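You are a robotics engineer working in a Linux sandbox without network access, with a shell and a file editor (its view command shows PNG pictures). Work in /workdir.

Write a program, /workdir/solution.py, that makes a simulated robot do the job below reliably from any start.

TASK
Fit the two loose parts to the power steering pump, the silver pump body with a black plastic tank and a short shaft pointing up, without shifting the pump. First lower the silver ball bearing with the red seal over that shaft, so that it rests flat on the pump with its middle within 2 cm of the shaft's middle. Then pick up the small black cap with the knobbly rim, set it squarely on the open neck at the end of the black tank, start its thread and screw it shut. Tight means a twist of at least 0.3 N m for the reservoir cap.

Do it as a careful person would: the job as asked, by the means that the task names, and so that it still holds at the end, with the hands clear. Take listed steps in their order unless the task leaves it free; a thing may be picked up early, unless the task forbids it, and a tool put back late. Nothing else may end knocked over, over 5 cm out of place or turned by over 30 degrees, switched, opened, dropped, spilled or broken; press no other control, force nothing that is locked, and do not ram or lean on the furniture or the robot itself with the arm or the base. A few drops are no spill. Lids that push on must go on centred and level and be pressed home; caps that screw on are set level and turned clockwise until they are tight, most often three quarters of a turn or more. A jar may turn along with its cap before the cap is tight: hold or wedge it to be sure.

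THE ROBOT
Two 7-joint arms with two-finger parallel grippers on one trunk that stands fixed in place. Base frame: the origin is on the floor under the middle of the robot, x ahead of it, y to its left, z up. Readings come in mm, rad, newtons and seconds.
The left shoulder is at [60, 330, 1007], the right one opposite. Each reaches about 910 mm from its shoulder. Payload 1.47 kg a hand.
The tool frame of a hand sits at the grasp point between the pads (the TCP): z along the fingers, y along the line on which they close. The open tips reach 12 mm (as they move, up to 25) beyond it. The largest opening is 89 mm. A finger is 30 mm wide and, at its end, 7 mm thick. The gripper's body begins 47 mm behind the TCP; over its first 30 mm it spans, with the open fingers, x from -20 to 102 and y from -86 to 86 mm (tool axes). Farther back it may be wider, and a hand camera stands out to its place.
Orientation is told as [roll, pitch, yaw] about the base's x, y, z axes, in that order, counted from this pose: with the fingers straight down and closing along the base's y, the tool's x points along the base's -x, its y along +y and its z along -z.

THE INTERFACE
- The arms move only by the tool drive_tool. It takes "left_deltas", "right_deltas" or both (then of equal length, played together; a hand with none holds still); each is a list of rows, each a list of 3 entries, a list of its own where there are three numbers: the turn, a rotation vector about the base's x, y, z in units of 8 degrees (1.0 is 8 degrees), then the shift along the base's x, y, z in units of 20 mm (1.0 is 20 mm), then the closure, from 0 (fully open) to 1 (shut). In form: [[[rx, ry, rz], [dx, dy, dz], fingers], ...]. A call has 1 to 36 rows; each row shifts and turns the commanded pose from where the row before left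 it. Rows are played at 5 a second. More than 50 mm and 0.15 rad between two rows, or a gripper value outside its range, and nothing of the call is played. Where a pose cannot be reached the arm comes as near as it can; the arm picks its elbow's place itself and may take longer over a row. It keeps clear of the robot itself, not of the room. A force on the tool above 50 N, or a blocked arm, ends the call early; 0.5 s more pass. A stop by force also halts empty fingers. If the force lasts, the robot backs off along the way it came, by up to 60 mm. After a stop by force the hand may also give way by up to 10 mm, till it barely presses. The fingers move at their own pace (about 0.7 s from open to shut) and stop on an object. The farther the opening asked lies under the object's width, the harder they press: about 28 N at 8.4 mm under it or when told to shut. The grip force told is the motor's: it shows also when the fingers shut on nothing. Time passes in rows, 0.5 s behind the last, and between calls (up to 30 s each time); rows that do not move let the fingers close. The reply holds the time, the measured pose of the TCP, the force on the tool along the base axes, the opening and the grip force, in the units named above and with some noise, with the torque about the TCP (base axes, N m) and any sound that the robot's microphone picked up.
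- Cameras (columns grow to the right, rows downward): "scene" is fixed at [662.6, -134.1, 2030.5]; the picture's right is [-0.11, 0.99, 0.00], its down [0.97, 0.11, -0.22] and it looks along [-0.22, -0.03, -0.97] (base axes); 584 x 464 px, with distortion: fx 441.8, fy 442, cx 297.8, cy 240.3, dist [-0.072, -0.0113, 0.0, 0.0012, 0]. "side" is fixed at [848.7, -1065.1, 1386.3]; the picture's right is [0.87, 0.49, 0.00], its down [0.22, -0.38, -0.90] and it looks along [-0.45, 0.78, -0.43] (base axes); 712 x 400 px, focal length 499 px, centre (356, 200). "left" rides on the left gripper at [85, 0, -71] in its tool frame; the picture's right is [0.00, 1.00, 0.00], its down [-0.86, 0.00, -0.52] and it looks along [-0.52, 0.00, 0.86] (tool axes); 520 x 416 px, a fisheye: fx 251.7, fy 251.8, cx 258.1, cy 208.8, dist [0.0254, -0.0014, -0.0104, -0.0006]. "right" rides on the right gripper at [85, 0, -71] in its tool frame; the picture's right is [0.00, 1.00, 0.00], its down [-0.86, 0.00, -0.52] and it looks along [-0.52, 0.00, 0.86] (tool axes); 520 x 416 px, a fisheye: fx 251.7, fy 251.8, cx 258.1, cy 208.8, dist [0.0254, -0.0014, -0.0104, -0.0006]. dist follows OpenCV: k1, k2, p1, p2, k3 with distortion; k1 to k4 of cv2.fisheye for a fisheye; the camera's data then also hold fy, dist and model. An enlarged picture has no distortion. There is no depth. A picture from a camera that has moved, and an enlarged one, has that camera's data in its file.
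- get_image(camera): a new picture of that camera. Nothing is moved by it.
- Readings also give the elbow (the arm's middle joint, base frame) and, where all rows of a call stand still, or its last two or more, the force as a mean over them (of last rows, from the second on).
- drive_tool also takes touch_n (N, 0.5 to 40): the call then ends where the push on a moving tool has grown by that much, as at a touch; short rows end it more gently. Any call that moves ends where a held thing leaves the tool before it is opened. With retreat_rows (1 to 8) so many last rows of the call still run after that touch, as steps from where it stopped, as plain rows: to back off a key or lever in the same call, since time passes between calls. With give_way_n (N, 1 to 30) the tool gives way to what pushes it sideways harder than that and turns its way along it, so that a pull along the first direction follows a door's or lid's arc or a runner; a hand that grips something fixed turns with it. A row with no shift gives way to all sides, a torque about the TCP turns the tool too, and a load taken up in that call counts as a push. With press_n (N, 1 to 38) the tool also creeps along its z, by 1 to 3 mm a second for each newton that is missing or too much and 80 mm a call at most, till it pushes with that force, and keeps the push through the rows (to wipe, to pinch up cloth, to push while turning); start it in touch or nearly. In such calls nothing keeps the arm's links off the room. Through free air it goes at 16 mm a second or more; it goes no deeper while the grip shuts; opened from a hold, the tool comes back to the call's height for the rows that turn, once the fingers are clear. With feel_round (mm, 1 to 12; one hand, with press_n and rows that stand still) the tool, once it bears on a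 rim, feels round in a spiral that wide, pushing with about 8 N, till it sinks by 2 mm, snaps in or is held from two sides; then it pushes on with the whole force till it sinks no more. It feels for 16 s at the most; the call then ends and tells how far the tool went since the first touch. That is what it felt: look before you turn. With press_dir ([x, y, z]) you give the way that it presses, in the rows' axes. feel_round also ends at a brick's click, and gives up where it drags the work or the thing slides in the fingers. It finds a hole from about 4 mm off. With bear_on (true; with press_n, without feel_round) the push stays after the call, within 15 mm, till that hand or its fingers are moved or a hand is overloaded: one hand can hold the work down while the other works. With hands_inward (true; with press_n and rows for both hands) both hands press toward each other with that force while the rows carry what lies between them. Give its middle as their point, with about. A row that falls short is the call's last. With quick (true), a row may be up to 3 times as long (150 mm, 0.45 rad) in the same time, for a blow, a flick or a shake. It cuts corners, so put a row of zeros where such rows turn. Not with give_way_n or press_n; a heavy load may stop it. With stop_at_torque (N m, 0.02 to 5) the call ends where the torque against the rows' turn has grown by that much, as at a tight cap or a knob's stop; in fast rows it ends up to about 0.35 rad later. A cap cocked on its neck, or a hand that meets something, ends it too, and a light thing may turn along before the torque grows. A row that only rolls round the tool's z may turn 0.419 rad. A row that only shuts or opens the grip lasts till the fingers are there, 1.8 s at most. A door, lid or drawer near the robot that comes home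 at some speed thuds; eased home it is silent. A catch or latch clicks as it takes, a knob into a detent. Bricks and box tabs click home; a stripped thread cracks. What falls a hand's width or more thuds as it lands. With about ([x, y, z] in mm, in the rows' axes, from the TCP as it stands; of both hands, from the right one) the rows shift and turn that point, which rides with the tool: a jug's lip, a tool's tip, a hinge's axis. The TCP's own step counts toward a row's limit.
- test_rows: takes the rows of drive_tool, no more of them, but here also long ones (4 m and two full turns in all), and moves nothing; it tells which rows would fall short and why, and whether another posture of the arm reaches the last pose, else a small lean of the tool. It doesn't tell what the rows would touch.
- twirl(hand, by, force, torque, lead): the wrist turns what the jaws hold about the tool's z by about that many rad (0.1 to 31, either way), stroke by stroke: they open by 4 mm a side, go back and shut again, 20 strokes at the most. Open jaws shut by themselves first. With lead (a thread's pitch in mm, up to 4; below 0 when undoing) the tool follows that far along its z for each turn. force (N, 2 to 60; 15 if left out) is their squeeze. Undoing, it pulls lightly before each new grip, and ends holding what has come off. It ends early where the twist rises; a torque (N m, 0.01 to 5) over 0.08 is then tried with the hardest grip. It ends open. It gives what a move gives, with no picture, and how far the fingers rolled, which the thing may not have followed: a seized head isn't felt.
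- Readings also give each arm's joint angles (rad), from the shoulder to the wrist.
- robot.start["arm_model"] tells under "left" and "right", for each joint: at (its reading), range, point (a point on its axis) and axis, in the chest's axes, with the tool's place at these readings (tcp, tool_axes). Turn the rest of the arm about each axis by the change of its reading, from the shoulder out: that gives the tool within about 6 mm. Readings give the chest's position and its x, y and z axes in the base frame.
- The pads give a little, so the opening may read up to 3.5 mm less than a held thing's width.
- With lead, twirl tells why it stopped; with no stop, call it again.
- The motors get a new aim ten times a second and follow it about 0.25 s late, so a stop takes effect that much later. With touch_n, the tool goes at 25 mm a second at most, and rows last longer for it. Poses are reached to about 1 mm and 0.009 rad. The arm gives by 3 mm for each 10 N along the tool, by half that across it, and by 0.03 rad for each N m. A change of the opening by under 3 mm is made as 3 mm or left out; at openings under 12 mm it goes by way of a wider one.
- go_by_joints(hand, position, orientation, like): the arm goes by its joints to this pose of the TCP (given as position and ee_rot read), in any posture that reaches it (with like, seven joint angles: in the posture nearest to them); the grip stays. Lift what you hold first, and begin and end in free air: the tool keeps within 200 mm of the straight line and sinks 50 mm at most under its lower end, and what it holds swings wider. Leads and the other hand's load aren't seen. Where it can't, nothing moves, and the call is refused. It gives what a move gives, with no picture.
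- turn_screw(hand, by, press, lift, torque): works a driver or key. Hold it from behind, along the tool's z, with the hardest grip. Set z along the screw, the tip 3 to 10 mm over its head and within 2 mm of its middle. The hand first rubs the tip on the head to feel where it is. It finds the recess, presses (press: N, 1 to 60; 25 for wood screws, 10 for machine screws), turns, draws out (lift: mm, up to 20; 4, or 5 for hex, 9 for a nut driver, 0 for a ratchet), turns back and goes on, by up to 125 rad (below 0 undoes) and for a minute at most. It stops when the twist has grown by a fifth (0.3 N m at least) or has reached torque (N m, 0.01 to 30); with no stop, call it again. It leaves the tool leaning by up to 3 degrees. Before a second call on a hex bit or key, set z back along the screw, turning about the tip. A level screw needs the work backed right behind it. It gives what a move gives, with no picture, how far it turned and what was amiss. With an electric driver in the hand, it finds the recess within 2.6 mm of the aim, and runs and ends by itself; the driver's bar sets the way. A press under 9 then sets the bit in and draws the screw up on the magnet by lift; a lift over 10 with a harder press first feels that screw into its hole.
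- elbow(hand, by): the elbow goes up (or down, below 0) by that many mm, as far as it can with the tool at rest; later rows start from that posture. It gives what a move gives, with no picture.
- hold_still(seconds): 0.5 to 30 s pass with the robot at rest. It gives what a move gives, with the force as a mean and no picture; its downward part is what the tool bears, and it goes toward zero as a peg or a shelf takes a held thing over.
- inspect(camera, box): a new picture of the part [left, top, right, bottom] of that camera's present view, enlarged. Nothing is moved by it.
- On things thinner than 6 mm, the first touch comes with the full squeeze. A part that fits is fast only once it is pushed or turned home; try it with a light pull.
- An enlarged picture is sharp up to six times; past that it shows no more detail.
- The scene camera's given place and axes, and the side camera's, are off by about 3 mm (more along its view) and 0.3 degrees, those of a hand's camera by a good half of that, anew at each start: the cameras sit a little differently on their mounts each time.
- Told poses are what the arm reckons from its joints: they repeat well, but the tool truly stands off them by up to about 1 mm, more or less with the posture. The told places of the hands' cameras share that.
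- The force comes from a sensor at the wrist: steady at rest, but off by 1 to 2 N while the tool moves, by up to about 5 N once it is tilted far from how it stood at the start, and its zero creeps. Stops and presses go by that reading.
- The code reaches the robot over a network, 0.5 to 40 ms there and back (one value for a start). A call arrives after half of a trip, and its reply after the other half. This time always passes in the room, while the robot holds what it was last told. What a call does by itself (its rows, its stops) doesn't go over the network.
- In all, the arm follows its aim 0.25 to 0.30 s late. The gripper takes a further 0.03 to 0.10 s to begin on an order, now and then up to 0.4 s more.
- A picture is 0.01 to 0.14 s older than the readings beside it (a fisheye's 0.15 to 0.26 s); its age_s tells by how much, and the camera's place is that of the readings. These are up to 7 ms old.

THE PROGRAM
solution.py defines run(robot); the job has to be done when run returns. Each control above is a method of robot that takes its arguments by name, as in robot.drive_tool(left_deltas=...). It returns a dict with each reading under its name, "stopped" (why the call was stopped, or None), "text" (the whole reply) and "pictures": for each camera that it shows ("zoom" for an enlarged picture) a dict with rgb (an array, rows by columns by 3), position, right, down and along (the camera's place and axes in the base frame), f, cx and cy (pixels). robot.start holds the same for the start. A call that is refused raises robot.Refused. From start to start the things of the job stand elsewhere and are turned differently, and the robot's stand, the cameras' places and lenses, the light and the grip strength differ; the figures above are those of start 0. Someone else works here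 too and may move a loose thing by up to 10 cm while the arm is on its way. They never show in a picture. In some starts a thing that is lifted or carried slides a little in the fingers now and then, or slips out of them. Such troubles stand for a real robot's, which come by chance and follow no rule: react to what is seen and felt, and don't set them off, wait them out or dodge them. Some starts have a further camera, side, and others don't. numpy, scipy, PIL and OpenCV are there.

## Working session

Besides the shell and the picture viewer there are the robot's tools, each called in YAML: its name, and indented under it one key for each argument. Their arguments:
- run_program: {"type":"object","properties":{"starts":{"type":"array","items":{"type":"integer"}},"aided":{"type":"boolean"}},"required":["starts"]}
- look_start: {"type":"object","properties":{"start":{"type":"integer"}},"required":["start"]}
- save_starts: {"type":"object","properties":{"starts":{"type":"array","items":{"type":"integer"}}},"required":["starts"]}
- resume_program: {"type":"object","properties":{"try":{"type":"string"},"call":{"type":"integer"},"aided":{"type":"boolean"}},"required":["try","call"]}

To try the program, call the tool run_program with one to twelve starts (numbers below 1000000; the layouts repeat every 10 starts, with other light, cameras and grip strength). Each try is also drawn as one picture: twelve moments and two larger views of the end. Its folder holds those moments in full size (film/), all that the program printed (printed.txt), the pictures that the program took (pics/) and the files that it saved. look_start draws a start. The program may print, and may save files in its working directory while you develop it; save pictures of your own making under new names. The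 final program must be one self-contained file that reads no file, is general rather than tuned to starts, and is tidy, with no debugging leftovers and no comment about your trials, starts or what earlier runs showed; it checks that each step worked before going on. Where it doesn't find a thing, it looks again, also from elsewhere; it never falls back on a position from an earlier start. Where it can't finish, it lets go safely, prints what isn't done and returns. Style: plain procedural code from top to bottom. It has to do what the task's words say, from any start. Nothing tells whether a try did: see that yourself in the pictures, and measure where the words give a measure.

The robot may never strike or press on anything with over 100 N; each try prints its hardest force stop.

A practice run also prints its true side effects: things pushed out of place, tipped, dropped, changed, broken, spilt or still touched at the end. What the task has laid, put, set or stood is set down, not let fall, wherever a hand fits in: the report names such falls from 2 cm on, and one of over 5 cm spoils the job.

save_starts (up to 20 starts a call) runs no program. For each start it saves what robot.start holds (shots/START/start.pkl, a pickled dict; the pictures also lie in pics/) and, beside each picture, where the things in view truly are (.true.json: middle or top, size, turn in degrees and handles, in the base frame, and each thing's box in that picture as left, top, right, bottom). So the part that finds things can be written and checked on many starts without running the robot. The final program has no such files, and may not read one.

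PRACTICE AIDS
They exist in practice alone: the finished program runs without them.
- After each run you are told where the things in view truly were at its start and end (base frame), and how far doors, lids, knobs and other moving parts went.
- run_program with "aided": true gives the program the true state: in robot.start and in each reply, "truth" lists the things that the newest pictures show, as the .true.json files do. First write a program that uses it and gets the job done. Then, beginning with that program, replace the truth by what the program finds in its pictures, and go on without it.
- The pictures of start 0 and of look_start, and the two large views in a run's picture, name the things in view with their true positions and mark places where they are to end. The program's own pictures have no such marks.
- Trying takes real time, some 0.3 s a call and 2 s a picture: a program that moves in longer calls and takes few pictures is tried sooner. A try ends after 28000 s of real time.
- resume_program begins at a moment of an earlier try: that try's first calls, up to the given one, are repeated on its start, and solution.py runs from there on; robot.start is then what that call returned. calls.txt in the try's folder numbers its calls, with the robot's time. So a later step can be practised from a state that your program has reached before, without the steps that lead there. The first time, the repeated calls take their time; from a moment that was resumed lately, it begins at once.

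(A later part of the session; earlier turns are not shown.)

View /workdir/v/m2.png

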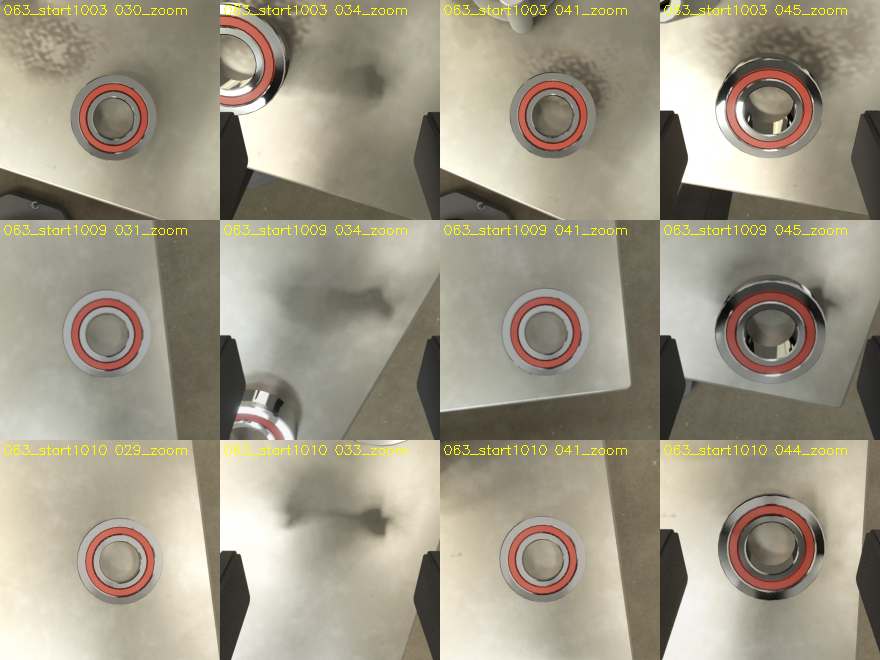

